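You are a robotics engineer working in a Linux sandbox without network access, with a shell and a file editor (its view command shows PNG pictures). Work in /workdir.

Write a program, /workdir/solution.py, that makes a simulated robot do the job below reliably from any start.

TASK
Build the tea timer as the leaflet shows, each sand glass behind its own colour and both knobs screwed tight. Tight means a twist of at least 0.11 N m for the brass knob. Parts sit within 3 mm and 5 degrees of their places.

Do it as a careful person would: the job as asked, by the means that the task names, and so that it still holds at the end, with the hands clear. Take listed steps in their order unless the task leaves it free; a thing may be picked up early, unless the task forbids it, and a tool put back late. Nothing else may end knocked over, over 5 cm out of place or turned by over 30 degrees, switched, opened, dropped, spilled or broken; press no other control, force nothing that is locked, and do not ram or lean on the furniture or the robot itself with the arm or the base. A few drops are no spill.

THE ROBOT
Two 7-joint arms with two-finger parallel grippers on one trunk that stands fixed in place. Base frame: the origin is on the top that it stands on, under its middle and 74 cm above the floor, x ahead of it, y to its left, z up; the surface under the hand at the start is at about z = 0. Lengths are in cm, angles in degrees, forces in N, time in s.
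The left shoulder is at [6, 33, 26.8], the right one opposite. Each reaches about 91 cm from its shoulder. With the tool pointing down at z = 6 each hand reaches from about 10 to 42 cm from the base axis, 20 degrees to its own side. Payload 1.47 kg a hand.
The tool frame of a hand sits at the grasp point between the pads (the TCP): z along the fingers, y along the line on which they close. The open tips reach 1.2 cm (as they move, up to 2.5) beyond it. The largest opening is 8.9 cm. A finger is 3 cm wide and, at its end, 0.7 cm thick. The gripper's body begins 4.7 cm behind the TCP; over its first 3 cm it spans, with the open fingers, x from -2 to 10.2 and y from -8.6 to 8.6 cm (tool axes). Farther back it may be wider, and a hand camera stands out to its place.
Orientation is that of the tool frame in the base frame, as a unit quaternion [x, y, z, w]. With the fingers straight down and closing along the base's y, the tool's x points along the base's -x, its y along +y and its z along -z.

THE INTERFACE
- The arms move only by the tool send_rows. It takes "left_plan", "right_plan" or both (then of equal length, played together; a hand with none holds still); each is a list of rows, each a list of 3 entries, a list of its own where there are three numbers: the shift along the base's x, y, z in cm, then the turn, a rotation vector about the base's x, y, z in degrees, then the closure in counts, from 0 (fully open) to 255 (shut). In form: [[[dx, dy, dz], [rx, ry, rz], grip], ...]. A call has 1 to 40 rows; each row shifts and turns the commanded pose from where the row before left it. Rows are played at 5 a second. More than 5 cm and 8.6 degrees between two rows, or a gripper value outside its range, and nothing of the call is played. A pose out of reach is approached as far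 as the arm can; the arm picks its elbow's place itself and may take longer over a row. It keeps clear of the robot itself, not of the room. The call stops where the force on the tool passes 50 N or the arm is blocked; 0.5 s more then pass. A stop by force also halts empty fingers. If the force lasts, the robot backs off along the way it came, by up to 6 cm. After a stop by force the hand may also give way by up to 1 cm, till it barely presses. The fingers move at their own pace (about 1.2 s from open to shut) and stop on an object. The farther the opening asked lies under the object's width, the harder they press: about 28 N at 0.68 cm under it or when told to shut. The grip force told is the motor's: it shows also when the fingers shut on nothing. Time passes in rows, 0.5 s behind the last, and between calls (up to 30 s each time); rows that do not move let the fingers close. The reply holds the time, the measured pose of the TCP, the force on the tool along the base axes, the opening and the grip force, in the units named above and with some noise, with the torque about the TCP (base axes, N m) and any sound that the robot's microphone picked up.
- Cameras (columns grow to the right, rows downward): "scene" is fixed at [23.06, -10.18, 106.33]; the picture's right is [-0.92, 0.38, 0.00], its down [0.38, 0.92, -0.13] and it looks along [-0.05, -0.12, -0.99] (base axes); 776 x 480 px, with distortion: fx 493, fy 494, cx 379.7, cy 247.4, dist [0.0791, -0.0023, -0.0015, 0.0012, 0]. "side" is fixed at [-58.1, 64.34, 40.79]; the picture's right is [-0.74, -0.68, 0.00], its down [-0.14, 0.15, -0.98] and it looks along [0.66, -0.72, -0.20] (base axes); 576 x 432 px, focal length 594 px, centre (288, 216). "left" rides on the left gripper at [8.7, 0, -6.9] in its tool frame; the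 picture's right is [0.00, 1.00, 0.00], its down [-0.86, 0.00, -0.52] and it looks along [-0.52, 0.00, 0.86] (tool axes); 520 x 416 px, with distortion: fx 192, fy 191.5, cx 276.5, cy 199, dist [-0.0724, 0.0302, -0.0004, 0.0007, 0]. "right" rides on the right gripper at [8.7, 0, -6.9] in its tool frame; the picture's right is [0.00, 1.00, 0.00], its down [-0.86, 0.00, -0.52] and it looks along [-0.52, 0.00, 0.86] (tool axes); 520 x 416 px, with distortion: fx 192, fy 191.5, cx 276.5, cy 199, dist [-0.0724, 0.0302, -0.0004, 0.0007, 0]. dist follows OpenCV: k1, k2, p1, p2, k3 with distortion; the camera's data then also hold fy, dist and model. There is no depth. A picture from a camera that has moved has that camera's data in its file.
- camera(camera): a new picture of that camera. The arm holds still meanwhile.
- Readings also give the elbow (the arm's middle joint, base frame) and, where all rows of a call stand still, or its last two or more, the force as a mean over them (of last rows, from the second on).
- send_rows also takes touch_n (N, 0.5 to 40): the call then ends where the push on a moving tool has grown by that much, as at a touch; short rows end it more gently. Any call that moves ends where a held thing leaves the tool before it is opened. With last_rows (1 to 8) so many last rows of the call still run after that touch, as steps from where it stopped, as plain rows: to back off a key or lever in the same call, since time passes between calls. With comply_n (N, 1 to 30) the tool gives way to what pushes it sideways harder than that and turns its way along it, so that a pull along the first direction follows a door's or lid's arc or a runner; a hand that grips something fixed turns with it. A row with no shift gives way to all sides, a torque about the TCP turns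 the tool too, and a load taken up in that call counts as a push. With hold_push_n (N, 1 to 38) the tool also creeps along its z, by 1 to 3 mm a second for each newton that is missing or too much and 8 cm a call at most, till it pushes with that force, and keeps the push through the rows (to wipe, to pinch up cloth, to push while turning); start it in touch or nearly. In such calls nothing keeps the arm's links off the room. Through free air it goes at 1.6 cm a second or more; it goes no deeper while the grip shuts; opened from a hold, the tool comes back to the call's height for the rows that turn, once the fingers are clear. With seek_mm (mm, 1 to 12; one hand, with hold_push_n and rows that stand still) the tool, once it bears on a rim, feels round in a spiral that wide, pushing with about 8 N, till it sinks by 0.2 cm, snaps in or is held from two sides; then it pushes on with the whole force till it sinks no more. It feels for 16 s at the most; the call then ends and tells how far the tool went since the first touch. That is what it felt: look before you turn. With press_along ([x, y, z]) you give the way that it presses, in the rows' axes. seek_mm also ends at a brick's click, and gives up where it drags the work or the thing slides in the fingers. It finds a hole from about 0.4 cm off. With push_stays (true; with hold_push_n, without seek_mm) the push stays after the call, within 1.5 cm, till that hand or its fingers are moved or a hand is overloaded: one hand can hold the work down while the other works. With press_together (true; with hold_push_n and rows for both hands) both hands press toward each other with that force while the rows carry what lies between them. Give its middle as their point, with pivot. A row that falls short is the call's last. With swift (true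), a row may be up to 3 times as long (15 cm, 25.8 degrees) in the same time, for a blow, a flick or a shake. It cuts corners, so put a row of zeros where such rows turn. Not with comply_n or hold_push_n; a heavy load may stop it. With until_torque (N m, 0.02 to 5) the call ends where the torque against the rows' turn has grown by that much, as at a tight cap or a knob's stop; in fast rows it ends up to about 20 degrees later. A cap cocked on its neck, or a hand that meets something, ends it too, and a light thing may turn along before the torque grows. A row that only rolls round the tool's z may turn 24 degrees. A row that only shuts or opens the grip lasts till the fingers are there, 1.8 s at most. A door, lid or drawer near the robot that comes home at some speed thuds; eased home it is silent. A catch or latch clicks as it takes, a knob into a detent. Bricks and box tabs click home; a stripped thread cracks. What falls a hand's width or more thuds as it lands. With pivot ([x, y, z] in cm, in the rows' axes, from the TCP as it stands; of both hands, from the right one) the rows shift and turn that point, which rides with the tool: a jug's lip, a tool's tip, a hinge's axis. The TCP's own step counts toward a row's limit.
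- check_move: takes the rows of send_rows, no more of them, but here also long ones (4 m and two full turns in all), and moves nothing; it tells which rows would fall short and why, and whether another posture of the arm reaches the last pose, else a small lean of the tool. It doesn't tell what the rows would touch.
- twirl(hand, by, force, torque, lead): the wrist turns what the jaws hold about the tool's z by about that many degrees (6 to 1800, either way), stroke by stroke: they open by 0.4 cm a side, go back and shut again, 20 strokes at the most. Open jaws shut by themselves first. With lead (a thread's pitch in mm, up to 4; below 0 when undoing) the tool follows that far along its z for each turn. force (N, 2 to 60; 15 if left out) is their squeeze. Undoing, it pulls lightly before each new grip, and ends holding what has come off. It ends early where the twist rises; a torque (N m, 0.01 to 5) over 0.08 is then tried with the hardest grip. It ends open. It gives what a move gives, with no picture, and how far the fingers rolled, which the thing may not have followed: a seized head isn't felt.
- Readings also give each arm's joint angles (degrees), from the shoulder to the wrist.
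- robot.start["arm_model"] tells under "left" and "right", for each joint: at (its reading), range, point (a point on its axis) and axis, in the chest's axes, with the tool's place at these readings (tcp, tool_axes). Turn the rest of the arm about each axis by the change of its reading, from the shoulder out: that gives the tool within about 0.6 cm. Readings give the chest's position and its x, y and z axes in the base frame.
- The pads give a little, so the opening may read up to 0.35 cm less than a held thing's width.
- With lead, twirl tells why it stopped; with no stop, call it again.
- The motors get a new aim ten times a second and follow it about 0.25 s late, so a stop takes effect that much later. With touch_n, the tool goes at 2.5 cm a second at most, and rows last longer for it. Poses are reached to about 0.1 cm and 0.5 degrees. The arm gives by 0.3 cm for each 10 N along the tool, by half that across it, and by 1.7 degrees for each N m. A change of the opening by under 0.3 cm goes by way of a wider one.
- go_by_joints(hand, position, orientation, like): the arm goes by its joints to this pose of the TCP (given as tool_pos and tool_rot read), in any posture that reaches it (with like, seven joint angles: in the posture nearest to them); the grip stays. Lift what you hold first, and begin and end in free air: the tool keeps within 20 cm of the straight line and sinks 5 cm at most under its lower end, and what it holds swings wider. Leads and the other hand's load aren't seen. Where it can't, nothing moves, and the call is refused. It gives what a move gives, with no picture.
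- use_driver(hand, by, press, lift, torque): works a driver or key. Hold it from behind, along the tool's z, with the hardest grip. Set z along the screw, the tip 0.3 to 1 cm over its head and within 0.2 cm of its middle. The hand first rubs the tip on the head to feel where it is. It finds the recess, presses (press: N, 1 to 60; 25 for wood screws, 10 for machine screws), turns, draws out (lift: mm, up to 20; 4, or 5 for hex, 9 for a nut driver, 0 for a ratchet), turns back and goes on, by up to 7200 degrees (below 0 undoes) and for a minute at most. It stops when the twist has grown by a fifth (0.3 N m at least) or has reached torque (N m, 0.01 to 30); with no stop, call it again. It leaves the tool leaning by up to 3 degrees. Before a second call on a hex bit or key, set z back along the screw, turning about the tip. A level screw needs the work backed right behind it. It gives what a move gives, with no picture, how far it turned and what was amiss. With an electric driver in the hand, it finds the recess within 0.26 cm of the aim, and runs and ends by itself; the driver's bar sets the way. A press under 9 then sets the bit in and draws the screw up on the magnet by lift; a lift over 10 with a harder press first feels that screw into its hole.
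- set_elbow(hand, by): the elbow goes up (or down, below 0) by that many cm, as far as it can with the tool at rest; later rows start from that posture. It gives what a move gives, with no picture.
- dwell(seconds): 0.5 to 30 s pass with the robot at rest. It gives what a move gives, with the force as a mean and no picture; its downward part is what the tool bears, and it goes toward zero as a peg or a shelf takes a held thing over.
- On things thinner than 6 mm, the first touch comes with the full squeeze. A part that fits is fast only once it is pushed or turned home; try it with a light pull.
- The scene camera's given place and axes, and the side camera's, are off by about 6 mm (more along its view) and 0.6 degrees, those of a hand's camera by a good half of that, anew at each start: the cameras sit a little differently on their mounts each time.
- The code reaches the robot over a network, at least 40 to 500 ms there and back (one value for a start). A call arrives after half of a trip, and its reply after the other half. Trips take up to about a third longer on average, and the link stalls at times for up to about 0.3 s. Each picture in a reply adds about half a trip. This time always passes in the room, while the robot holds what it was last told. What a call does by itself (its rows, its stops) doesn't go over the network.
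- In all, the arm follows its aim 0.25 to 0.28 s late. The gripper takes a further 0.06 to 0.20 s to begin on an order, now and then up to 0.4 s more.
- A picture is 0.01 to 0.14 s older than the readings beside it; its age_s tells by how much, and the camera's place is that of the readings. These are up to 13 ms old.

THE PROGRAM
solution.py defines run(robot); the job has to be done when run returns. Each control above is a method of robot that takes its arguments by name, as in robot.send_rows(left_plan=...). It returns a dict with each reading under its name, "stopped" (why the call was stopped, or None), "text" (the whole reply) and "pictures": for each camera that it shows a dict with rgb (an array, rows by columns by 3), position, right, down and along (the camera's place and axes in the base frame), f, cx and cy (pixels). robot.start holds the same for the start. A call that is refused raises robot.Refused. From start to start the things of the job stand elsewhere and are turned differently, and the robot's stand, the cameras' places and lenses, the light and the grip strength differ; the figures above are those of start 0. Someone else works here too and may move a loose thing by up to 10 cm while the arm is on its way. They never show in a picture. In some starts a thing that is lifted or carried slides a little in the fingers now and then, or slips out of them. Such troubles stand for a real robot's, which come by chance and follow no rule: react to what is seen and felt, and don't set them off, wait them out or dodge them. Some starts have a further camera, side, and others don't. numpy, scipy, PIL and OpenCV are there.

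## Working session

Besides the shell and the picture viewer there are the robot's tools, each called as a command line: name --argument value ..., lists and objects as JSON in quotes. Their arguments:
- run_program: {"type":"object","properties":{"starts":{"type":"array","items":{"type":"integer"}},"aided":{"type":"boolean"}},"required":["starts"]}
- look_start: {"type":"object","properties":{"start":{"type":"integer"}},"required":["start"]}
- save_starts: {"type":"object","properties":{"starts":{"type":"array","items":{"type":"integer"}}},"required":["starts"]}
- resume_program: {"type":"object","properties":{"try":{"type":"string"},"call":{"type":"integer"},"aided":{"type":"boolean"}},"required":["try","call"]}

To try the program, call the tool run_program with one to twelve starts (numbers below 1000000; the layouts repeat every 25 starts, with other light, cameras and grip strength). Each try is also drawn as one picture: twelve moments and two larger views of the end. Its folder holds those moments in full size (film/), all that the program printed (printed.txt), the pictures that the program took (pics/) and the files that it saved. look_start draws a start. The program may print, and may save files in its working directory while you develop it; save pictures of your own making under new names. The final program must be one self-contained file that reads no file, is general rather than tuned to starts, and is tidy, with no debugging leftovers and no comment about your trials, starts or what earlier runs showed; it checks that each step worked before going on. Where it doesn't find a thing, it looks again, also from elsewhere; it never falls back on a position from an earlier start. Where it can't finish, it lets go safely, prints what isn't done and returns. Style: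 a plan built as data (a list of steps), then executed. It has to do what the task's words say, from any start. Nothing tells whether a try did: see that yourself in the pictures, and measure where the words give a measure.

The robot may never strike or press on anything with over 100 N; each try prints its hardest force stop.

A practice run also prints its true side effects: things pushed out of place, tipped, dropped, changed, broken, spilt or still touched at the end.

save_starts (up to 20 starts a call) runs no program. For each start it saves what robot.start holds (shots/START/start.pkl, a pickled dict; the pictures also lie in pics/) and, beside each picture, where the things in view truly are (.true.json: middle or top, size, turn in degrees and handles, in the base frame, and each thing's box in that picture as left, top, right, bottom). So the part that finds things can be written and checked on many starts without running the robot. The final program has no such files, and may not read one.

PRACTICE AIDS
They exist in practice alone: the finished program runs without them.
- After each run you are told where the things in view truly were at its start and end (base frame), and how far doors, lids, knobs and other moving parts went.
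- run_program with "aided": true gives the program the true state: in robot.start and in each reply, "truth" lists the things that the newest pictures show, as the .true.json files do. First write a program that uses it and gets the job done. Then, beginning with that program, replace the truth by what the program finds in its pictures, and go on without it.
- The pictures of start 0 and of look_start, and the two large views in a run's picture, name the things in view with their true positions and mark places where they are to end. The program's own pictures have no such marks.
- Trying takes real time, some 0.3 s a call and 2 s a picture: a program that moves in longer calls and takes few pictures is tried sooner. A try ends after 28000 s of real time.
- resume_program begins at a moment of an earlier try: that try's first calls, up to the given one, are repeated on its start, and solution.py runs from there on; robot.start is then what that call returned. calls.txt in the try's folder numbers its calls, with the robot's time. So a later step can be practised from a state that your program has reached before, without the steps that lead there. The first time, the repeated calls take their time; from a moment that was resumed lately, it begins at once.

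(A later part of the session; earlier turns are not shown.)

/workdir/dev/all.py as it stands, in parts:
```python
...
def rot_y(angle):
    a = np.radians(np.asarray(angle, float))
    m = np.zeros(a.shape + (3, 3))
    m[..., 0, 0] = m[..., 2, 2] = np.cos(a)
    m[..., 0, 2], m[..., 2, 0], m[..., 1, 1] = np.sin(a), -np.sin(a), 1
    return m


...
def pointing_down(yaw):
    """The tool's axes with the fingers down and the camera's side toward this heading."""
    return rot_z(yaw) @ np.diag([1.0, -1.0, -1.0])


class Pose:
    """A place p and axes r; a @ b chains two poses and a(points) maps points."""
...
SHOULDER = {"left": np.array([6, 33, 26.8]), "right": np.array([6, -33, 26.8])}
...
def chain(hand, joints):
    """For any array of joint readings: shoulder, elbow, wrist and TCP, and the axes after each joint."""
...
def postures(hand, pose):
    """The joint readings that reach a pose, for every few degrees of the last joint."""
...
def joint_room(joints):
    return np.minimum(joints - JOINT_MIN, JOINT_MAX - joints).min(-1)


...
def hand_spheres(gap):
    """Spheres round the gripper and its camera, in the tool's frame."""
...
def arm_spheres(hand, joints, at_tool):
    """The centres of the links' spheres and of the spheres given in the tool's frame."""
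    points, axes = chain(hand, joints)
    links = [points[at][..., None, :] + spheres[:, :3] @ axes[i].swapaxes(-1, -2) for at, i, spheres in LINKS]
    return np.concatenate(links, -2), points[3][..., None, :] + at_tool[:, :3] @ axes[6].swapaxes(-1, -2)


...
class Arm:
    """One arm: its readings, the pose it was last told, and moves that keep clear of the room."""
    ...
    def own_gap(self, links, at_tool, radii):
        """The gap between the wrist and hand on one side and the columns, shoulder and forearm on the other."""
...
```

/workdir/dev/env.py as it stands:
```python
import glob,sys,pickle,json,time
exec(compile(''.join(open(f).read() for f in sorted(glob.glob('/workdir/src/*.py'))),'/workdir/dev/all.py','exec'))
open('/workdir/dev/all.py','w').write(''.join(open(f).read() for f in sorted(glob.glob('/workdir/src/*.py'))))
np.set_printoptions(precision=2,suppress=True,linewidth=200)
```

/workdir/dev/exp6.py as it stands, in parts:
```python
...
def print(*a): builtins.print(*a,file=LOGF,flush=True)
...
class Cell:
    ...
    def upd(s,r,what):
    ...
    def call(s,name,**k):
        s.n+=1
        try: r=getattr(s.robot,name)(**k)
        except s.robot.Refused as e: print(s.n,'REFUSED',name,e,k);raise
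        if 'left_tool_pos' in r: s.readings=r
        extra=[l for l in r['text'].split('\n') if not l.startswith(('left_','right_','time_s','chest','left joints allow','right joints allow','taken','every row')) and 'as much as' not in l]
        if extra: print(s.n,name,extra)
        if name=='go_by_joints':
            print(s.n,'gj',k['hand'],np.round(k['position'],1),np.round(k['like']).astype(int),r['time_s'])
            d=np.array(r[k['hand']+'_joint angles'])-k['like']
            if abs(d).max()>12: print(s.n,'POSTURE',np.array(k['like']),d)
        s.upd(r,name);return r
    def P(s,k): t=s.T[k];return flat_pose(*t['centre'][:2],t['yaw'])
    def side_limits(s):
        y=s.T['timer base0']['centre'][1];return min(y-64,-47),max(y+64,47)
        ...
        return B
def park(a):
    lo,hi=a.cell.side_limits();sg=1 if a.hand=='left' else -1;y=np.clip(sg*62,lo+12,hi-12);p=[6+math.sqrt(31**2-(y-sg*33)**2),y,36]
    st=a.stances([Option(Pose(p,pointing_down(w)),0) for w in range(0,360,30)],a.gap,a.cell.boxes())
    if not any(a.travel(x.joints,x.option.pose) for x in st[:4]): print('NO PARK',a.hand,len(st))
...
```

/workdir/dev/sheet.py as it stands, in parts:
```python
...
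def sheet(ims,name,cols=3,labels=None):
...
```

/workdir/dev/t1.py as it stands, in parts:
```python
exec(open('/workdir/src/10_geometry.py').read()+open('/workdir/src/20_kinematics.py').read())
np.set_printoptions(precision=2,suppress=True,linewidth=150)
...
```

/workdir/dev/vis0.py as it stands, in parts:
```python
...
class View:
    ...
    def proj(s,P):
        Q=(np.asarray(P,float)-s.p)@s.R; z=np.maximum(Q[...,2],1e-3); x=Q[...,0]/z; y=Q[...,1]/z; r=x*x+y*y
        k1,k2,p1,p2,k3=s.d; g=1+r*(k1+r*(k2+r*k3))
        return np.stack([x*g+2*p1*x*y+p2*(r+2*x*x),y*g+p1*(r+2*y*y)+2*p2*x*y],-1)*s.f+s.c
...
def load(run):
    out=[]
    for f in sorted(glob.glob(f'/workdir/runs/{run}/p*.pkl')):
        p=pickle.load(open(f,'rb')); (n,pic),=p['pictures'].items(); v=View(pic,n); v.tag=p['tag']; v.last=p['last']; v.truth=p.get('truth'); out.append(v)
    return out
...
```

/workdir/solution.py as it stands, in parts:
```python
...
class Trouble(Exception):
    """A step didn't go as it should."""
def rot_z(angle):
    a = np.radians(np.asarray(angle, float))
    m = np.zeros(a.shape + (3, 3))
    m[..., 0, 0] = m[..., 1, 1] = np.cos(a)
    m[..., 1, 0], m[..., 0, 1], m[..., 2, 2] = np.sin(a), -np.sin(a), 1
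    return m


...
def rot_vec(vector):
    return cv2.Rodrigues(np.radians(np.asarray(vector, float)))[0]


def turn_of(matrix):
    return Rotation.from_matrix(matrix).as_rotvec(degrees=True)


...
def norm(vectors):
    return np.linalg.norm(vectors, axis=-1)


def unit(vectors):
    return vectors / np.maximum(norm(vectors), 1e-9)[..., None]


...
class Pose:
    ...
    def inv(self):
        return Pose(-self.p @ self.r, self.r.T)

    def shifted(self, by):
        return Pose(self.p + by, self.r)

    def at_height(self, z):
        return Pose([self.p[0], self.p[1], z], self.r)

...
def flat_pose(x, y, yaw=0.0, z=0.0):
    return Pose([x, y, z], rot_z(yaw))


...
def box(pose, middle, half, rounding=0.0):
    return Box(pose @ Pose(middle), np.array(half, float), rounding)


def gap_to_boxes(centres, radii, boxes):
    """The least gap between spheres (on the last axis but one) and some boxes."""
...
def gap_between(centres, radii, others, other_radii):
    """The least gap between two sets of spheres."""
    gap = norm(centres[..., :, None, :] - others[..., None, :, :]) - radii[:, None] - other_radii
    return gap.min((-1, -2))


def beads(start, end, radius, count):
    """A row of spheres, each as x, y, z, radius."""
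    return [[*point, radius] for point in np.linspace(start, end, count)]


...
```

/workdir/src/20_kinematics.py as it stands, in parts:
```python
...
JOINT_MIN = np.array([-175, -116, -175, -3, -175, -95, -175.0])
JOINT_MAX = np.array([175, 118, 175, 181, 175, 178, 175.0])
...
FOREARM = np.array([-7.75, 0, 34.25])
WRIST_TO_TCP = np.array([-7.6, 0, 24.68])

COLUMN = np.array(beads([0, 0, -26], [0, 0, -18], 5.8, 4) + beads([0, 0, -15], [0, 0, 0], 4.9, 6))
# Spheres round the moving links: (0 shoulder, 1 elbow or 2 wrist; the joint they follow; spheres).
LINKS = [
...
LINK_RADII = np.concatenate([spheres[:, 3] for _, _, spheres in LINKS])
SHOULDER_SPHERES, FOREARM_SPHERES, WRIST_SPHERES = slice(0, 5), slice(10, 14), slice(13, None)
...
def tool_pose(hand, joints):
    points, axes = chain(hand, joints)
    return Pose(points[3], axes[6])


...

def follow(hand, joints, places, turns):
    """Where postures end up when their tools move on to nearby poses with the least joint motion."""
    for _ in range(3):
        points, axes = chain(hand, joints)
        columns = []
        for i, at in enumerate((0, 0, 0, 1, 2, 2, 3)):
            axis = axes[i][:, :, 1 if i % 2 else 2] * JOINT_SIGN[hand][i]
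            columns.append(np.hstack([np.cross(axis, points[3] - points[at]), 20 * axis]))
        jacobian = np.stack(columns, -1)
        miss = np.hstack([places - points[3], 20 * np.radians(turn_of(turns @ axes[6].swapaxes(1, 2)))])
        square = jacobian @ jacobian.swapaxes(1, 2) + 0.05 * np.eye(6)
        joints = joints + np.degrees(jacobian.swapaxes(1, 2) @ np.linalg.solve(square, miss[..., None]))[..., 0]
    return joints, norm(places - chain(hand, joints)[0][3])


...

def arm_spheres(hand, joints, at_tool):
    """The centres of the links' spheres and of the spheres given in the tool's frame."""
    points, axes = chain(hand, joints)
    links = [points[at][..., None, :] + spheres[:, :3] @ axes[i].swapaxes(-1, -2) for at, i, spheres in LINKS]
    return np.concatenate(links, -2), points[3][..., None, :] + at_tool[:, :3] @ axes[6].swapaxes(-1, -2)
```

View /workdir/pics/s1.png

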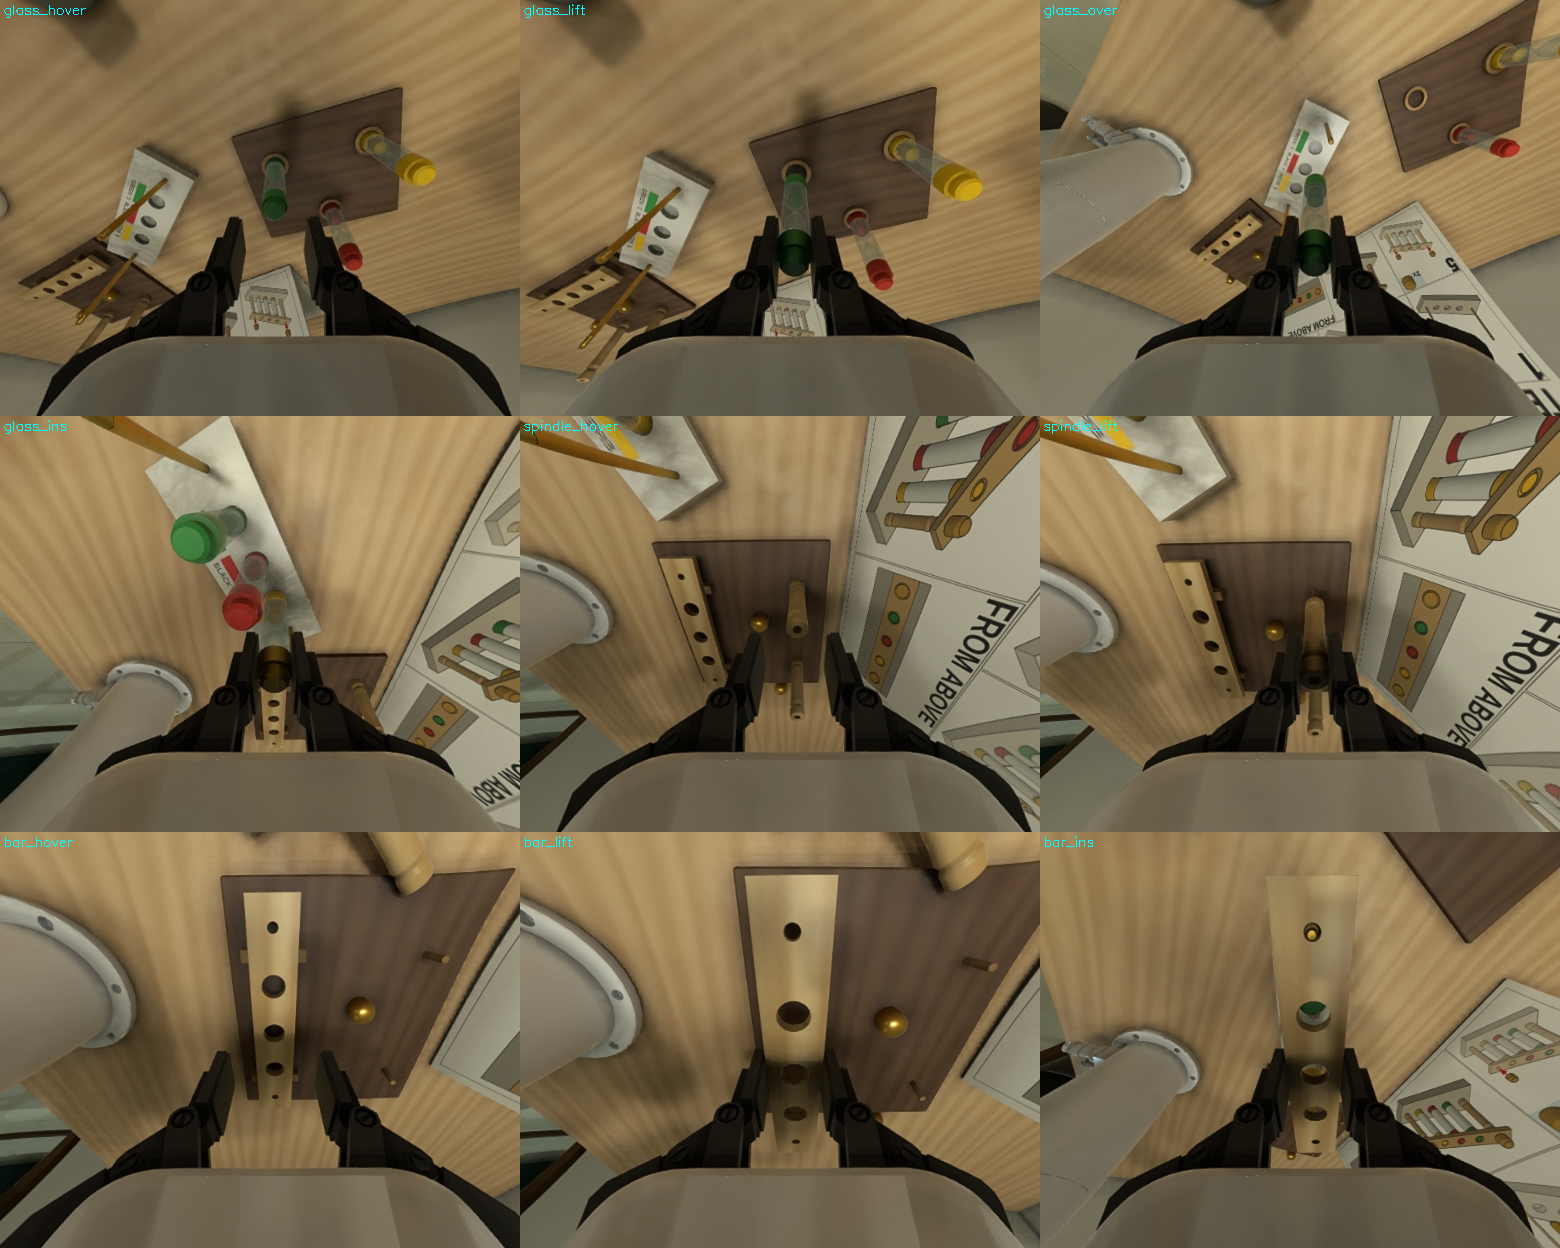

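```bash
cd /workdir && python - <<'EOF'
exec(open('/workdir/dev/env.py').read())
L=pickle.load(open('runs/012_start20/log.pkl','rb'))
print(' '.join(t[0].replace('rows ','').replace(' down','') if t[0].startswith('rows') else '\n'+t[0] for i,t in enumerate(L) if t[0].startswith('rows') or (t[0].startswith('own') and L[i+1][0].startswith('rows'))))
hand=hand_spheres(2.5)
h='right'
for z in (4.4,10.5,14.5):
 for r in (12,13,14,15,16,18,20):
  out=[]
  for flip in (0,1):
    s=''
    for rel in range(-180,180,10):
        p=Pose(SHOULDER[h]*[1,1,0]+[r*.707,r*.707,z],pointing_down(45+rel));J=postures(h,p);J=J[(abs(J[:,4])>90)==flip];J=J[joint_room(J)>3]
        if len(J):
            J=J[chain(h,J)[0][1][:,2]>45]
        if not len(J): s+=' ';continue
        l,t=arm_spheres(h,J,hand);g=Arm.own_gap(None,l,t,hand[:,3]).max();s+=str(int(min(g,9))) if g>2 else '.'
    out.append(s)
  print(z,r,'|'.join(out))
EOF
```

```text
own fFalse z26 rel0 r12 r12False r11False 
own fFalse z26 rel90 r12 r12False r11False 
own fFalse z26 rel-90 r12 r12False r11False 
own fFalse z36 rel60 r12 r12False r11False 
own fTrue z26 rel0 r12 r12False r11False 
own fTrue z26 rel90 r15 r15True r14True r13False r12False 
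own fTrue z26 rel-90 r16 r16True r15True r14True r13False r12False 
own fTrue z36 rel60 r18 r18True r17True r16True r15True r14True r13True r12False r11False
4.4 12                                     |..............2.......2.............
4.4 13                                     |.....2.......23222222232.......2....
4.4 14                                     |....2322...223333333333322...2232...
4.4 15                                     |....24332223344444444444332223342...
4.4 16                                     |...2354433344555545455554433344532..
4.4 18                                     |..235666555667776666677766555666532.
4.4 20  2. .. 2. 2. 2. 2. 2. 2. 2. 2. 2. 2.|334568887778899988888999887778886543
10.5 12                                     |.....2.......22.......22.......2....
10.5 13                                     |.....322...223322222223322...223....
10.5 14                                     |....23332223344333333344332223332...
10.5 15                                     |....34443334455444444455443334443...
10.5 16                                     |...2355544455665555555665544455532..
10.5 18                                     |.22457776667788777777788776667775422
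10.5 20 344566666666666666666666666666666544|344578998889999999999999998889987544
14.5 12                                     |.....22.....222.......222.....22....
14.5 13                                     |.....322...223322222223322...223....
14.5 14                                     |....23332223344333333344332223332...
14.5 15                                     |....34443334455444444455443334443...
14.5 16                                     |...2355544455665555555665544455532..
14.5 18                                     |.22457776667788777777788776667775422
14.5 20 344578888888888888888888888888887544|344578998889999999999999998889987544
```

```bash
cd /workdir && python - <<'EOF'
exec(open('/workdir/dev/env.py').read())
import sys;sys.path.insert(0,'dev')
from vis0 import View,load;from sheet import *
V=[View(pickle.load(open(f'shots/{s}/start.pkl','rb'))['pictures'][c]) for s,c in ((0,'scene'),(0,'side'),(10,'scene'),(3,'scene'),(6,'scene'),(24,'scene'),(12,'scene'))]
V+=[load('007_start20')[55]]
ims=[]
for v in V:
    im=cv2.resize(np.clip(v.img*1.8,0,255).astype(np.uint8),None,fx=2,fy=2)
    def L(P,c): cv2.polylines(im,[np.round(v.proj(P)*2).astype(np.int32)],False,c,1)
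    a=np.linspace(0,6.3,30)
    for z in (0,4): L(np.c_[4.5*np.cos(a),4.5*np.sin(a),0*a+z],(255,0,0))
    for z in (8,11): L([[7,-2.5,z],[7,2.5,z],[-9,2.5,z],[-9,-2.5,z],[7,-2.5,z]],(0,255,0))
    L(Pose([0,0,10],rot_y(-10))(np.linspace([0,0,0],[0,0,55],20)),(0,255,255))
    c=(v.proj([0,0,15])*2).astype(int);im=np.pad(im,((400,400),(400,400),(0,0)));ims.append(im[c[1]+200:c[1]+600,c[0]+200:c[0]+600])
sheet(ims,'s1',4)
EOF
```

```text
<stdin>:9: RuntimeWarning: invalid value encountered in cast
```

View /workdir/pics/s1.png

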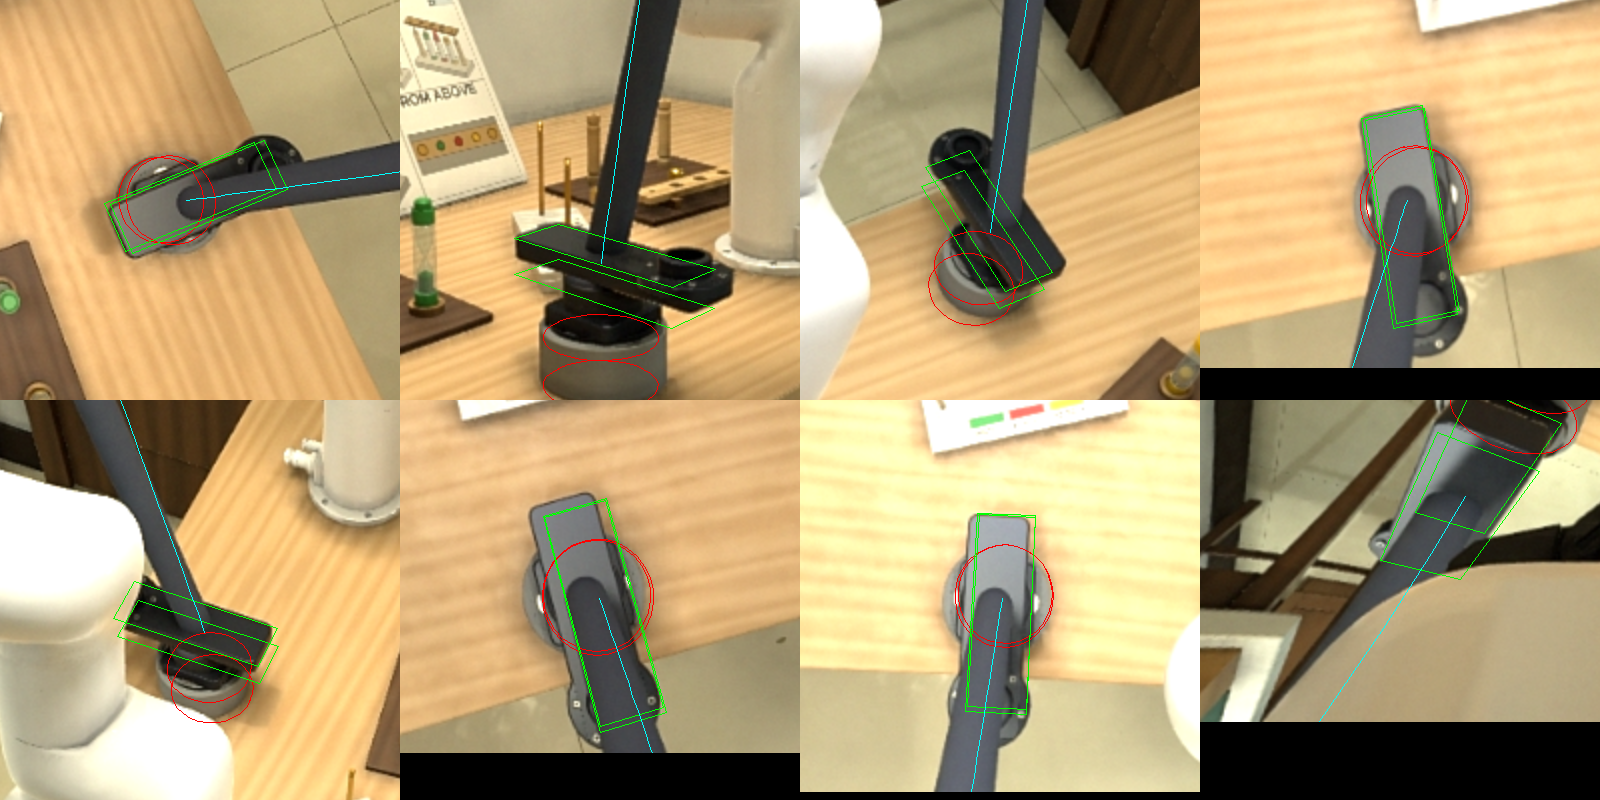

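```bash
cd /workdir && python - <<'EOF'
import pickle,numpy as np
np.set_printoptions(precision=2,suppress=True,linewidth=200)
L=pickle.load(open('runs/008_start20/log.pkl','rb'))
print(' '.join('%s%.2f:%s'%(t,c[0] if t=='x' else c[2],','.join('%d'%round(100*e) for e in (m-c)[:3])) for t,c,m,q in L if t!='rz'))
import json
print([ (t['name'],t['centre'],t['yaw']) for t in json.load(open('shots/27/all.json'))])
EOF
```

```text
zero0.00:0,-2,-1 zero0.00:0,-2,-1 x0.03:-3,-2,-1 x0.06:-6,-2,-1 x0.09:-2,-9,-3 x0.12:1,2,-1 x0.15:-2,1,0 x0.18:-5,1,-1 x0.21:2,-5,-4 x0.24:4,6,-3 x0.27:1,6,-2 x0.30:-2,6,-2 x0.27:1,6,-2 x0.24:4,6,-2 x0.21:-4,10,-2 x0.18:-1,9,-2 x0.15:2,9,-2 x0.12:-8,6,-2 x0.09:-6,6,-4 x0.06:-2,6,-3 x0.03:0,6,-3 x0.00:-1,-4,-2 zero0.00:-1,-4,-3 X0.00:-3,3,-6 X0.00:0,-5,-4 X0.00:6,-4,-5 X0.00:2,-4,4 Y0.00:-5,1,1 Y0.00:1,-2,-1 Y0.00:0,0,9 Y0.00:-2,-2,-3 Z1.00:-3,-2,0 Z2.00:3,9,5 Z1.00:2,5,2 Z0.00:-2,4,-2 Z-1.00:-5,-5,3 Z0.00:-5,-3,9 Z-1.00:-4,1,-5 Zs-0.00:-5,-6,3 Zs-1.00:-4,-2,-1 Zs-2.00:2,-7,-4 Zt-1.00:2,-5,7 Zt-2.00:-7,4,-5 Zt-3.00:-7,-4,3 zero-3.00:-7,-4,4
[('timer base', [20.3, 21.7, 6.3], 82.0), ('green sand glass', [11.4, 44.2, 6.0], 176.0), ('red sand glass', [19.8, 49.1, 6.0], 176.0), ('yellow sand glass', [12.2, 55.1, 6.0], 176.0), ('top bar', [10.0, -1.5, 2.5], -90.0), ('spindle', [22.0, 4.5, 5.2], 180.0), ('spindle', [22.0, -7.5, 5.2], 180.0), ('brass knob', [16.5, 2.0, 1.9], 180.0), ('brass knob', [14.3, -15.1, 1.0], -159.0), ('tea timer leaflet', [38.9, 27.9, 13.3], -90.0), ('sand glass board', [15.3, 49.4, 0.9], -94.0), ('spindle board', [16.0, -1.5, 1.5], -90.0)]
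```

```bash
cd /workdir && cat > src/30_motion.py <<'EOF'
# ---------------------------------------------------------------------------- moving an arm

SELF_GAP, ARM_GAP, LINK_GAP, TRAVEL_GAP = 2.3, 3.5, 2.0, 2.5
CARRY_HEIGHT, STAGE_HEIGHT, FLIP_HEIGHT = 26.0, 30.0, 38.0
MAST = [
    box(Pose(), [0, 0, 0], [0, 0, 3.5], 4.9),
    box(Pose(), [-2.5, 0, 10], [9.2, 2.4, 0.9], 0.5),
    box(Pose([0, 0, 10], rot_y(-10)), [0, 0, 30], [0, 0, 30], 2.3),
    box(Pose(), [-11, 0, 76], [2, 4, 3], 5.0),
]

# A way to act at a spot: the tool's pose there, what that choice costs, and a note for the chooser.
Option = namedtuple("Option", "pose cost note", defaults=(0.0, None))
# How an arm gets to an option: by its joints to a roomy stage, and from there by straight moves.
Stance = namedtuple("Stance", "cost option stage joints")


class Arm:
    """One arm: its readings, the pose it was last told, and moves that keep clear of the room."""

    def __init__(self, cell, hand):
        self.cell, self.hand = cell, hand
        self.aim = self.pose
        self.closure = 0
        self.load = np.zeros((0, 4))
        self.random = np.random.default_rng(0)

    def reading(self, name):
        return np.array(self.cell.readings[f"{self.hand}_{name}"], float)

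    @property
    def pose(self):
        return Pose(self.reading("tool_pos"), Rotation.from_quat(self.reading("tool_rot")).as_matrix())

    @property
    def joints(self):
        return self.reading("joint angles")

    @property
    def gap(self):
        return float(self.reading("finger_gap"))

    @property
    def other(self):
        return self.cell.arms["left" if self.hand == "right" else "right"]

    def spheres(self, joints):
        """Centres and radii of spheres round the whole arm in a posture."""
        hand = coarse(hand_spheres(FULL_GAP))
        links, at_tool = arm_spheres(self.hand, joints, hand)
        return (np.vstack([COLUMN[:, :3] + SHOULDER[self.hand], links, at_tool]),
                np.concatenate([COLUMN[:, 3], LINK_RADII, hand[:, 3]]))

    def rest_joints(self):
        """The posture in which this arm waits while the other one works."""
        low, high = self.cell.side_limits()
        room = (high if self.hand == "left" else -low) - 12 - abs(SHOULDER[self.hand][1])
        outward = min(math.degrees(math.asin(np.clip(room / 32, 0, 1))), 45)
        return np.array([-outward, -33, 0, 124, 0, 89, -outward])

    # ---- straight moves

    def send(self, rows, **options):
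        plan = [[list(map(float, shift)), list(map(float, turn)), self.closure] for shift, turn in rows]
        return self.cell.call("send_rows", **{f"{self.hand}_plan": plan}, **options)

    def rows(self, goals, step, turn_step):
        rows, at = [], self.aim
        for goal in goals:
            shift, turn = goal.p - at.p, turn_of(goal.r @ at.r.T)
            count = math.ceil(max(norm(shift) / step, norm(turn) / turn_step) - 1e-3)
            rows += [(shift / count, turn / count) for _ in range(count)]
            at = goal
        return rows

    def move(self, *goals, step=3.0, turn_step=8.0, **options):
        """Moves the tool straight through the goals; tells whether a touch or twist ended the move."""
        rows = self.rows(goals, step, turn_step)
        line = [self.aim, *goals][-2:]
        for first in range(0, len(rows), 40):
            reply = self.send(rows[first:first + 40], **options)
            if reply["stopped"] or "out of reach" in reply["text"]:
                self.aim = self.pose
                if "as much as was asked" not in (reply["stopped"] or ""):
                    raise Trouble(f"the {self.hand} arm's move ended early: {reply['stopped'] or 'out of reach'}")
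                along = unit(line[1].p - line[0].p)
                on_line = line[0].p + along * (along @ (self.aim.p - line[0].p))
                if norm(turn_of(line[0].r @ line[1].r.T)) < 0.1:
                    self.aim = Pose(on_line, line[1].r)
                return True
        self.aim = goals[-1]
        return False

    def can_move(self, *goals):
        plan = [[shift.tolist(), turn.tolist(), self.closure] for shift, turn in self.rows(goals, 100, 90)]
        return not plan or "fall short" not in self.cell.call("check_move", **{f"{self.hand}_plan": plan})["text"]

    def set_gap(self, gap):
        closure = int(np.clip(round(255 * (1 - gap / FULL_GAP)), 0, 255))
        if closure != self.closure or (closure < 255 and abs(self.gap - gap) > 0.3):
            self.closure = closure
            self.send([STILL])

    def force(self):
        """The mean force on the resting tool."""
        self.send([STILL] * 4)
        return self.reading("mean force")

    # ---- clearance

    def gaps(self, joints, hand, boxes, other):
        """The room that postures leave: to the robot itself, links to things, hand to things, other arm, walls."""
        links, at_tool = arm_spheres(self.hand, joints, hand)
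        whole, radii = np.concatenate([links, at_tool], -2), np.concatenate([LINK_RADII, hand[:, 3]])
        far, far_radii = whole[..., WRIST_SPHERES, :], radii[WRIST_SPHERES]
        own = [gap_between(far, far_radii, COLUMN[:, :3] + at, COLUMN[:, 3]) for at in SHOULDER.values()]
        own.append(gap_between(far, far_radii, links[..., SHOULDER_SPHERES, :], LINK_RADII[SHOULDER_SPHERES]))
        own.append(gap_between(at_tool, hand[:, 3], links[..., FOREARM_SPHERES, :], LINK_RADII[FOREARM_SPHERES]))
        low, high = self.cell.side_limits()
        return np.stack([np.min(own, 0) - SELF_GAP,
                         gap_to_boxes(links, LINK_RADII, boxes + MAST) - LINK_GAP,
                         gap_to_boxes(at_tool, hand[:, 3], boxes + MAST),
                         gap_between(whole, radii, *other) - ARM_GAP,
                         np.minimum(whole[..., 1] - radii - low, high - whole[..., 1] - radii).min(-1) + 2], -1)

    def is_clear(self, goal, margin=1.0):
        """Whether a straight move to the goal keeps clear of the room and can be made."""
        joints, at, track = self.joints[None], self.aim, []
        for shift, turn in self.rows([goal], 2, 8):
            at = Pose(at.p + shift, rot_vec(turn) @ at.r)
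            joints, _ = follow(self.hand, joints, at.p, at.r)
            track.append(joints[0])
        gaps = self.gaps(np.array([self.joints] + track), np.vstack([coarse(hand_spheres(self.gap)), self.load]),
                         self.cell.boxes(), self.other.spheres(self.other.joints)) - [0, 0, margin, 0, 0]
        return bool((gaps >= np.minimum(gaps[0] - 0.1, 0)).all()) and joint_room(joints[0]) > 2 and self.can_move(goal)

    # ---- choosing a posture

    def stage(self, pose):
        """The nearest pose above this one with room to turn in, away from the shoulders and the mast."""
        p = pose.at_height(max(pose.p[2], STAGE_HEIGHT)).p
        for post, least in ((0 * X, 21), (SHOULDER[self.other.hand], 27), (SHOULDER[self.hand], 25)):
            out = (p - post) * [1, 1, 0]
            p = p + unit(out) * max(least - norm(out), 0)
        return Pose(p, pose.r)

    def stances(self, options, gap, boxes, roll=0, like=()):
        """The ways in which this arm can get to the options, cheapest first; near the postures in like."""
        hand, other = hand_spheres(gap), self.other.spheres(self.other.rest_joints())
        found = []
        for option in options:
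            pose, stage = option.pose, self.stage(option.pose)
            above = pose.at_height(max(pose.p[2], CARRY_HEIGHT)).p
            track = np.vstack([np.linspace(pose.p, above, 21), np.linspace(above, stage.p, 6)[1:]])
            hand_gap = gap_to_boxes(hand[:, :3] @ pose.r.T + track[:, None], hand[:, 3], boxes + MAST).min()
            joints = postures(self.hand, pose) if hand_gap > 0.05 else []
            if not len(joints):
                continue
            cost = self.posture_cost(joints, roll) + sum(travel_cost(joints, q) for q in [self.joints, *like])
            order = np.argsort(cost)
            family = np.round(joints[order, 4] / 180)
            order = np.concatenate([order[family == f][:8:2] for f in (-1, 0, 1)])
            joints, cost = joints[order], cost[order]
            worst = np.zeros(len(joints))
            for place in track[::5]:
                joints, miss = follow(self.hand, joints, place, pose.r)
                gaps = self.gaps(joints, coarse(hand), boxes, other)[:, [0, 1, 3, 4]]
                spare = np.min([gaps.min(1), (joint_room(joints) - 3) / 3, (joints[:, 3] - 40) / 5], 0)
                worst = np.maximum(worst, np.where((spare < 0) | (miss > 0.1), np.inf, np.maximum(2.5 - spare, 0)))
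            cost = cost + 1.5 * worst + option.cost + 6 * max(0.0, 0.8 - hand_gap)
            best = int(np.argmin(cost))
            if np.isfinite(cost[best]):
                found.append(Stance(float(cost[best]), option, stage, joints[best]))
        return sorted(found, key=lambda stance: stance.cost)

    def posture_cost(self, joints, roll):
        points, axes = chain(self.hand, joints)
        return (4 * axes[3][:, 2, 1] ** 2 + (joints[:, 2] / 90) ** 2 + 0.7 * (np.abs(joints[:, 4]) > 90)
                + np.maximum(42 - points[1][:, 2], 0) / 5 + np.maximum(np.abs(joints[:, 6]) + roll - 155, 0) / 8)

    # ---- going by the joints

    def route(self, goal):
        """Postures that lead to the goal by straight joint moves with room to spare, or None."""
        start, boxes, other = self.joints, self.cell.boxes(), self.other.spheres(self.other.joints)
        hand = np.vstack([coarse(hand_spheres(self.gap)), self.load])
        allowed = np.minimum(self.gaps(np.array([start, goal]), hand, boxes, other).min(0) - 0.3,
                             [1, 1, TRAVEL_GAP, 1, 2])

        def clear(a, b):
            steps = np.linspace(a, b, int(np.abs(b - a).max() / 5) + 3)
            return bool((self.gaps(steps, hand, boxes, other) >= allowed).all())

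        if clear(start, goal):
            return [goal]
        ends = []
        for joints in (start, goal):
            pose, raised = tool_pose(self.hand, joints), joints[None]
            outward = (pose.p - SHOULDER[self.hand]) * [1, 1, 0]
            shift = max(FLIP_HEIGHT - pose.p[2], 0) * Z + unit(outward) * np.clip(norm(outward), 26, 45) - outward
            for part in np.linspace(0.2, 1, 5):
                raised, _ = follow(self.hand, raised, pose.p + part * shift, pose.r)
            ends.append(raised[0] if joint_room(raised[0]) > 2 and clear(joints, raised[0]) else joints)
        for attempt in range(200):
            via = ends[0] + self.random.uniform(0, 1, 7) * (ends[1] - ends[0])
            via = np.clip(via + self.random.normal(0, attempt / 5, 7), JOINT_MIN + 5, JOINT_MAX - 5)
            path = [start, *ends, goal] if attempt == 0 else [start, ends[0], via, ends[1], goal]
            if (attempt == 0 or abs(via[5]) > 10) and all(clear(a, b) for a, b in zip(path[1:-2], path[2:-1])):
                for i in range(len(path) - 2, 0, -1):
                    if clear(path[i - 1], path[i + 1]):
                        del path[i]
                return path[1:]
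        return None

    def legs(self, a, b):
        """Cuts a joint move into legs along which the tool keeps near the straight line."""
        steps = np.linspace(a, b, 15)
        track = chain(self.hand, steps)[0][3]
        if (norm(track - np.linspace(track[0], track[-1], 15)).max() < 14
                and track[:, 2].min() > min(track[0, 2], track[-1, 2]) - 3):
            return [b]
        cut = max(steps[[7, 6, 8, 5, 9]], key=lambda joints: min(abs(joints[5]), 10))  # not at a straight wrist
        return self.legs(a, cut) + self.legs(cut, b)

    def withdraw(self):
        """Goes straight up, and on to where there is room to turn."""
        above = self.aim.at_height(max(self.aim.p[2], CARRY_HEIGHT))
        self.move(above)
        if norm(self.stage(above).p - above.p) > 0.5 and self.is_clear(self.stage(above)):
            self.move(self.stage(above))

    def travel(self, joints, pose=None):
        """Goes through free air to a posture; tells whether it got there."""
        if np.abs(joints - self.joints).max() < 3 and pose is None:
            return True
        self.withdraw()
        path = self.route(joints)
        if path is None:
            return False
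        legs = [leg for a, b in zip([self.joints] + path, path) for leg in self.legs(a, b)]
        for leg in legs:
            goal = pose if pose is not None and leg is legs[-1] else tool_pose(self.hand, leg)
            try:
                reply = self.cell.call("go_by_joints", hand=self.hand, position=goal.p.tolist(),
                                       orientation=Rotation.from_matrix(goal.r).as_quat().tolist(),
                                       like=leg.tolist())
            except self.cell.robot.Refused:
                return False
            self.aim = goal if norm(goal.p - self.pose.p) < 0.2 else self.pose
            if reply["stopped"]:
                raise Trouble(f"the {self.hand} arm was stopped on its way: {reply['stopped']}")
        return True

    def take_up(self, stances):
        """Sends the other arm to rest and goes above the first of the stances that can be had."""
        self.other.travel(self.other.rest_joints())
        for stance in stances[:6]:
            pose = stance.option.pose
            above = pose.at_height(max(pose.p[2], CARRY_HEIGHT))
            if self.travel(stance.joints, stance.stage) and self.can_move(above, pose):
                self.move(above)
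                return stance.option
        raise Trouble(f"the {self.hand} arm finds no way there")


EOF
python - <<'EOF'
s=open('/workdir/src/20_kinematics.py').read()
s=s.replace("WRIST_TO_TCP = np.array([-7.6, 0, 24.68])\n","WRIST_TO_TCP = np.array([-7.6, 0, 24.68])\nFULL_GAP = 8.89\nSTILL = (0 * X, 0 * X)\n")
s=s.replace('''def follow(hand''','''def travel_cost(joints, others):
    """A price for the way between postures; turning the wrist over costs extra."""
    change = np.abs(joints - others)
    return change.max(-1) / 200 + 1.5 * np.round(change[..., 4] / 180)


def follow(hand''')
s=s.replace('''def arm_spheres(''','''def coarse(spheres):
    """Fewer spheres for checks that keep a margin: the large ones and some of the small."""
    return spheres[(spheres[:, 3] > 0.7) | (np.arange(len(spheres)) % 4 == 0)]


def arm_spheres(''')
open('/workdir/src/20_kinematics.py','w').write(s)
s=open('/workdir/dev/exp6.py').read()
s=s[:s.index('def park(a)')]
s=s.replace("            print(s.n,'gj'","            if 0: print(s.n,'gj'")
s+='''
import pickle
PICS=[]
def pic(a,tag):
    c=a.cell;r=c.call('camera',camera=a.hand);p=dict(r['pictures'][a.hand])
    p['png']=cv2.imencode('.png',p.pop('rgb'))[1]
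    PICS.append(dict(tag=tag,hand=a.hand,pic=p,tool=(a.pose.p,a.pose.r),gap=a.gap,joints=a.joints,truth=dict(c.T),n=c.n))
def run(robot):
    try: go(robot)
    finally: pickle.dump(PICS,open('pics.pkl','wb'))
def go(robot):
    c=Cell(robot);L,Rt=c.arms['left'],c.arms['right']
    for a in sorted(c.arms.values(),key=lambda a:abs(a.pose.p[1])):
        a.move(a.aim.at_height(max(a.aim.p[2],34)))
    for a in (L,Rt,L):
        if not a.travel(a.rest_joints()): print('no rest',a.hand)
    c.call('camera',camera='scene');pic(L,'rest');pic(Rt,'rest')
    for y in (-32,-10,10):
        Rt.take_up(Rt.stances([Option(Pose([30,y,32],pointing_down(0)))],8.9,c.boxes()));pic(Rt,'survey')
    cur='right';cal=set()
    for k,x,dz,gap,ze,zt in (('green sand glass0',-4,-.5,3.6,11.2,13),('red sand glass0',0,-.5,3.6,11.2,13),('yellow sand glass0',4,-.5,3.6,11.2,13),('spindle0',-8,-.2,3.2,10.5,22),('spindle1',8,-.2,3.2,10.5,22),('top bar0',0,1.5,4.6,13,16),('brass knob0',-8,.9,3.4,15,16.5),('brass knob1',8,.9,3.4,15,16.5)):
      for attempt in range(2):
       a=c.arms[cur]
       try:
        if k not in c.T: print('unseen',k);break
        t0=time.time();t=c.T[k];P=c.P(k);z=t['foot_top_z'][1]+dz
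        if 'bar' in k: O=[Option(Pose(P([d,0,z-1.9]),pointing_down(P.yaw+w)@rot_y(l))@Pose([0,0,-1.9]),abs(d)+abs(l)/8) for w in(0,180) for d in (0,1.3,-1.3,2.6,-2.6) for l in (0,25,-25)]
        else: O=[Option(Pose(P([0,0,z]),pointing_down(w))) for w in range(0,360,15)]
        B=c.P('timer base0');O2=[Option(Pose(B([x,.6,ze]),pointing_down(B.yaw+w))) for w in ((0,180) if 'bar' in k else range(0,360,15))]
        S={}
        for h,a in c.arms.items():
            s2=a.stances(O2,gap-.6,c.boxes([k]));S[h]=(a.stances(O,gap,c.boxes([k]),like=[x.joints for x in s2[:1]]*2),s2)
        cost={h:(v[0][0].cost if v[0] else 99,v[1][0].cost if v[1] else 99) for h,v in S.items()}
        h=min(cost,key=lambda h:sum(cost[h])+(1.5 if h=='left' else 0)+(2 if h!=cur else 0));a=c.arms[h]
        print(c.n,k,h,{h:np.round(v,1).tolist() for h,v in cost.items()},round(time.time()-t0,1))
        if sum(cost[h])>90: break
        cur=h
        if h not in cal:
            cal.add(h);a.set_gap(8.9);o=a.take_up(a.stances([Option(a.stage(Pose(B.p,pointing_down(w))).at_height(19)) for w in range(0,360,30)],8.9,c.boxes(),roll=110))
            a.move(o.pose);pic(a,'cal')
            for sg in (1,-1):
                for w in (110,80,50):
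                    g=Pose(o.pose.p,rot_z(sg*w)@o.pose.r)
                    if a.is_clear(g): a.move(g,turn_step=20);pic(a,'cal');a.move(o.pose,turn_step=20);break
                if w!=110: print('cal turn',w)
        a.set_gap(gap+2)
        g=a.take_up(S[h][0]).pose;hov=g.shifted((4.5-dz)*Z);a.move(hov)
        for w in (70,-70,45,-45):
            g2=Pose(hov.p,rot_z(w)@hov.r)
            if a.is_clear(g2): a.move(g2);pic(a,k+' side');a.move(hov);break
        else: print('no side view')
        pic(a,k+' hover');a.set_gap(gap)
        if norm(c.P(k).p-P.p)>.3: print('target moved',k);continue
        a.move(g,step=1.5);a.set_gap(0);c.held=(h,k);c.rel=None;c.upd(c.readings,'');a.move(g.shifted(3*Z),step=1);pic(a,k+' lift')
        rel=g.inv()@P
        a.load=np.array(beads(rel([-8.7,0,2.5]),rel([8.7,0,2.5]),2.1,9) if 'bar' in k else beads([0,0,0],[0,0,z-1.9],1.1,5))
        if 'bar' in k: O2=[Option(B@flat_pose(0,.6,w,8.7)@rel.inv()) for w in (0,180)]
        o=a.take_up(a.stances(O2,gap-.6,c.boxes([k])))
        if a.gap>.5:
            a.move(o.pose.shifted((zt-ze+2)*Z));a.move(o.pose.shifted((zt-ze)*Z),step=.5,touch_n=3);pic(a,k+' ins')
            a.take_up(a.stances([Option(g)],gap,c.boxes([k])));a.move(g.shifted(4.5*Z));a.move(g,step=.5,touch_n=10)
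            if a.pose.p[2]>g.p[2]+.4: print('not back',k,a.pose.p[2]-g.p[2])
        else: print('LOST',k);pic(a,k+' lost')
        c.held=None;a.load=np.zeros((0,4));a.set_gap(gap);break
       except Trouble as e:
        print(c.n,'TROUBLE',k,e);c.call('dwell',seconds=2);pic(a,k+' lost')
        if c.held and a.gap>.5: return
        c.held=None;a.load=np.zeros((0,4));break
    print('end')
'''
open('/workdir/dev/exp9.py','w').write(s)
EOF
cat src/10* src/20* src/30* dev/exp9.py > solution.py
```

```text
(no output)
```

run_program --starts '[27,32,38,39]' --aided true

```text
start 27: the program ran to its end; ended at 271 s after 185 calls; force stops 2, the hardest at 50 N; side effects: none; picture: runs/014_start27/film.png
truly, at the start (base frame, cm): timer base middle [20.3, 21.7, 6.3], turned 82.0 degrees; green sand glass middle [11.4, 44.2, 6.0], turned 176.0 degrees; red sand glass middle [19.8, 49.1, 6.0], turned 176.0 degrees; yellow sand glass middle [12.2, 55.1, 6.0], turned 176.0 degrees; top bar middle [10.0, -1.5, 2.5], turned -90.0 degrees; spindle middle [22.0, 4.5, 5.2], turned 180.0 degrees; spindle middle [22.0, -7.5, 5.2], turned 180.0 degrees; brass knob middle [16.5, 2.0, 1.9], turned 180.0 degrees; brass knob middle [14.3, -15.1, 1.0], turned -159.0 degrees; tea timer leaflet middle [38.9, 27.9, 13.3], turned -90.0 degrees; sand glass board middle [15.3, 49.4, 0.9], turned -94.0 degrees; spindle board middle [16.0, -1.5, 1.5], turned -90.0 degrees
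truly, at the end (base frame, cm): timer base middle [20.3, 21.7, 6.3], turned 82.0 degrees; green sand glass middle [11.4, 44.2, 6.0], turned 176.0 degrees; red sand glass middle [19.8, 49.1, 6.0], turned 176.0 degrees; yellow sand glass middle [12.2, 55.2, 6.0], turned 177.0 degrees; top bar middle [10.0, -1.5, 2.5], turned -90.0 degrees; spindle middle [21.9, 4.5, 5.2], turned 180.0 degrees; spindle middle [22.0, -7.5, 5.2], turned 180.0 degrees; brass knob middle [16.5, 2.0, 1.9], turned 180.0 degrees; brass knob middle [14.3, -15.1, 1.0], turned -159.0 degrees

start 32: the program ran to its end; ended at 141 s after 127 calls; force stops 0; side effects: timer yellow is still touched; picture: runs/014_start32/film.png
truly, at the start (base frame, cm): timer base middle [20.8, 7.3, 6.3], turned -166.0 degrees; green sand glass middle [20.1, 23.1, 6.0], turned 165.0 degrees; red sand glass middle [29.3, 26.4, 6.0], turned 165.0 degrees; yellow sand glass middle [22.9, 33.7, 6.0], turned 165.0 degrees; top bar middle [22.2, -24.4, 2.5], turned -101.0 degrees; spindle middle [35.2, -20.8, 5.2], turned 169.0 degrees; spindle middle [32.9, -32.6, 5.2], turned 169.0 degrees; brass knob middle [30.4, -20.4, 1.9], turned -141.0 degrees; brass knob middle [30.2, -26.8, 1.9], turned -111.0 degrees; tea timer leaflet middle [54.4, 5.9, 13.3], turned -95.0 degrees; spindle board middle [28.1, -25.5, 1.5], turned -101.0 degrees; sand glass board middle [24.9, 27.5, 0.9], turned -105.0 degrees
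truly, at the end (base frame, cm): timer base middle [20.8, 7.3, 6.3], turned -166.0 degrees; green sand glass middle [20.1, 23.1, 6.0], turned 165.0 degrees; red sand glass middle [29.3, 26.5, 6.0], turned 165.0 degrees; yellow sand glass middle [30.9, 34.1, 25.3], turned 165.0 degrees; top bar middle [22.2, -24.4, 2.5], turned -101.0 degrees; spindle middle [35.2, -20.8, 5.2], turned 169.0 degrees; spindle middle [32.9, -32.6, 5.2], turned 169.0 degrees; brass knob middle [30.4, -20.4, 1.9], turned -141.0 degrees; brass knob middle [30.2, -26.8, 1.9], turned -111.0 degrees; sand glass board middle [24.9, 27.5, 0.9], turned -105.0 degrees; spindle board middle [28.1, -25.5, 1.5], turned -101.0 degrees; tea timer leaflet middle [54.4, 5.9, 13.3], turned -95.0 degrees

start 38: the program ran to its end; ended at 67 s after 62 calls; force stops 0; side effects: timer green is still touched; picture: runs/014_start38/film.png
truly, at the start (base frame, cm): timer base middle [17.3, -13.3, 6.3], turned 89.0 degrees; green sand glass middle [18.1, 5.2, 6.0], turned -172.0 degrees; red sand glass middle [25.3, 11.8, 6.0], turned -172.0 degrees; yellow sand glass middle [16.6, 16.1, 6.0], turned -172.0 degrees; top bar middle [18.0, -38.7, 2.5], turned -94.0 degrees; spindle middle [30.4, -33.5, 5.2], turned 176.0 degrees; spindle middle [29.6, -45.5, 5.2], turned 176.0 degrees; brass knob middle [23.5, -37.4, 1.9], turned 6.0 degrees; brass knob middle [24.1, -45.6, 1.9], turned 146.0 degrees; tea timer leaflet middle [49.5, -23.6, 13.3], turned -90.0 degrees; sand glass board middle [20.8, 11.1, 0.9], turned -82.0 degrees
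truly, at the end (base frame, cm): timer base middle [17.3, -13.3, 6.3], turned 89.0 degrees; green sand glass middle [26.0, 19.3, 44.2], turned 155.0 degrees; red sand glass middle [25.3, 11.8, 6.0], turned -172.0 degrees; yellow sand glass middle [16.6, 16.1, 6.0], turned -172.0 degrees; top bar middle [18.0, -38.7, 2.5], turned -94.0 degrees; spindle middle [30.4, -33.5, 5.2], turned 176.0 degrees; spindle middle [29.6, -45.5, 5.2], turned 176.0 degrees; brass knob middle [23.5, -37.4, 1.9], turned 6.0 degrees; brass knob middle [24.1, -45.6, 1.9], turned 146.0 degrees

start 39: the program ran to its end; ended at 83 s after 61 calls; force stops 0; side effects: timer green is still touched; picture: runs/014_start39/film.png
truly, at the start (base frame, cm): timer base middle [17.6, -19.6, 6.3], turned 169.0 degrees; green sand glass middle [24.1, 1.1, 6.0], turned -162.0 degrees; red sand glass middle [30.1, 8.7, 6.0], turned -162.0 degrees; yellow sand glass middle [20.8, 11.5, 6.0], turned -162.0 degrees; top bar middle [21.0, -44.5, 2.5], turned -95.0 degrees; spindle middle [33.5, -39.5, 5.2], turned 175.0 degrees; spindle middle [32.5, -51.5, 5.2], turned 175.0 degrees; brass knob middle [29.2, -34.8, 1.9], turned -162.0 degrees; brass knob middle [28.6, -45.2, 1.9], turned 44.0 degrees; tea timer leaflet middle [52.3, -14.6, 13.3], turned -100.0 degrees; sand glass board middle [25.8, 7.4, 0.9], turned -72.0 degrees; spindle board middle [27.0, -45.0, 1.5], turned -95.0 degrees
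truly, at the end (base frame, cm): timer base middle [17.6, -19.6, 6.3], turned 169.0 degrees; green sand glass middle [36.9, 18.9, 57.3], turned 158.0 degrees; red sand glass middle [30.1, 8.7, 6.0], turned -162.0 degrees; yellow sand glass middle [20.8, 11.5, 6.0], turned -162.0 degrees; top bar middle [21.0, -44.5, 2.5], turned -95.0 degrees; spindle middle [33.5, -39.5, 5.2], turned 175.0 degrees; spindle middle [32.5, -51.5, 5.2], turned 175.0 degrees; brass knob middle [29.2, -34.8, 1.9], turned -162.0 degrees; brass knob middle [28.6, -45.2, 1.9], turned 44.0 degrees
```

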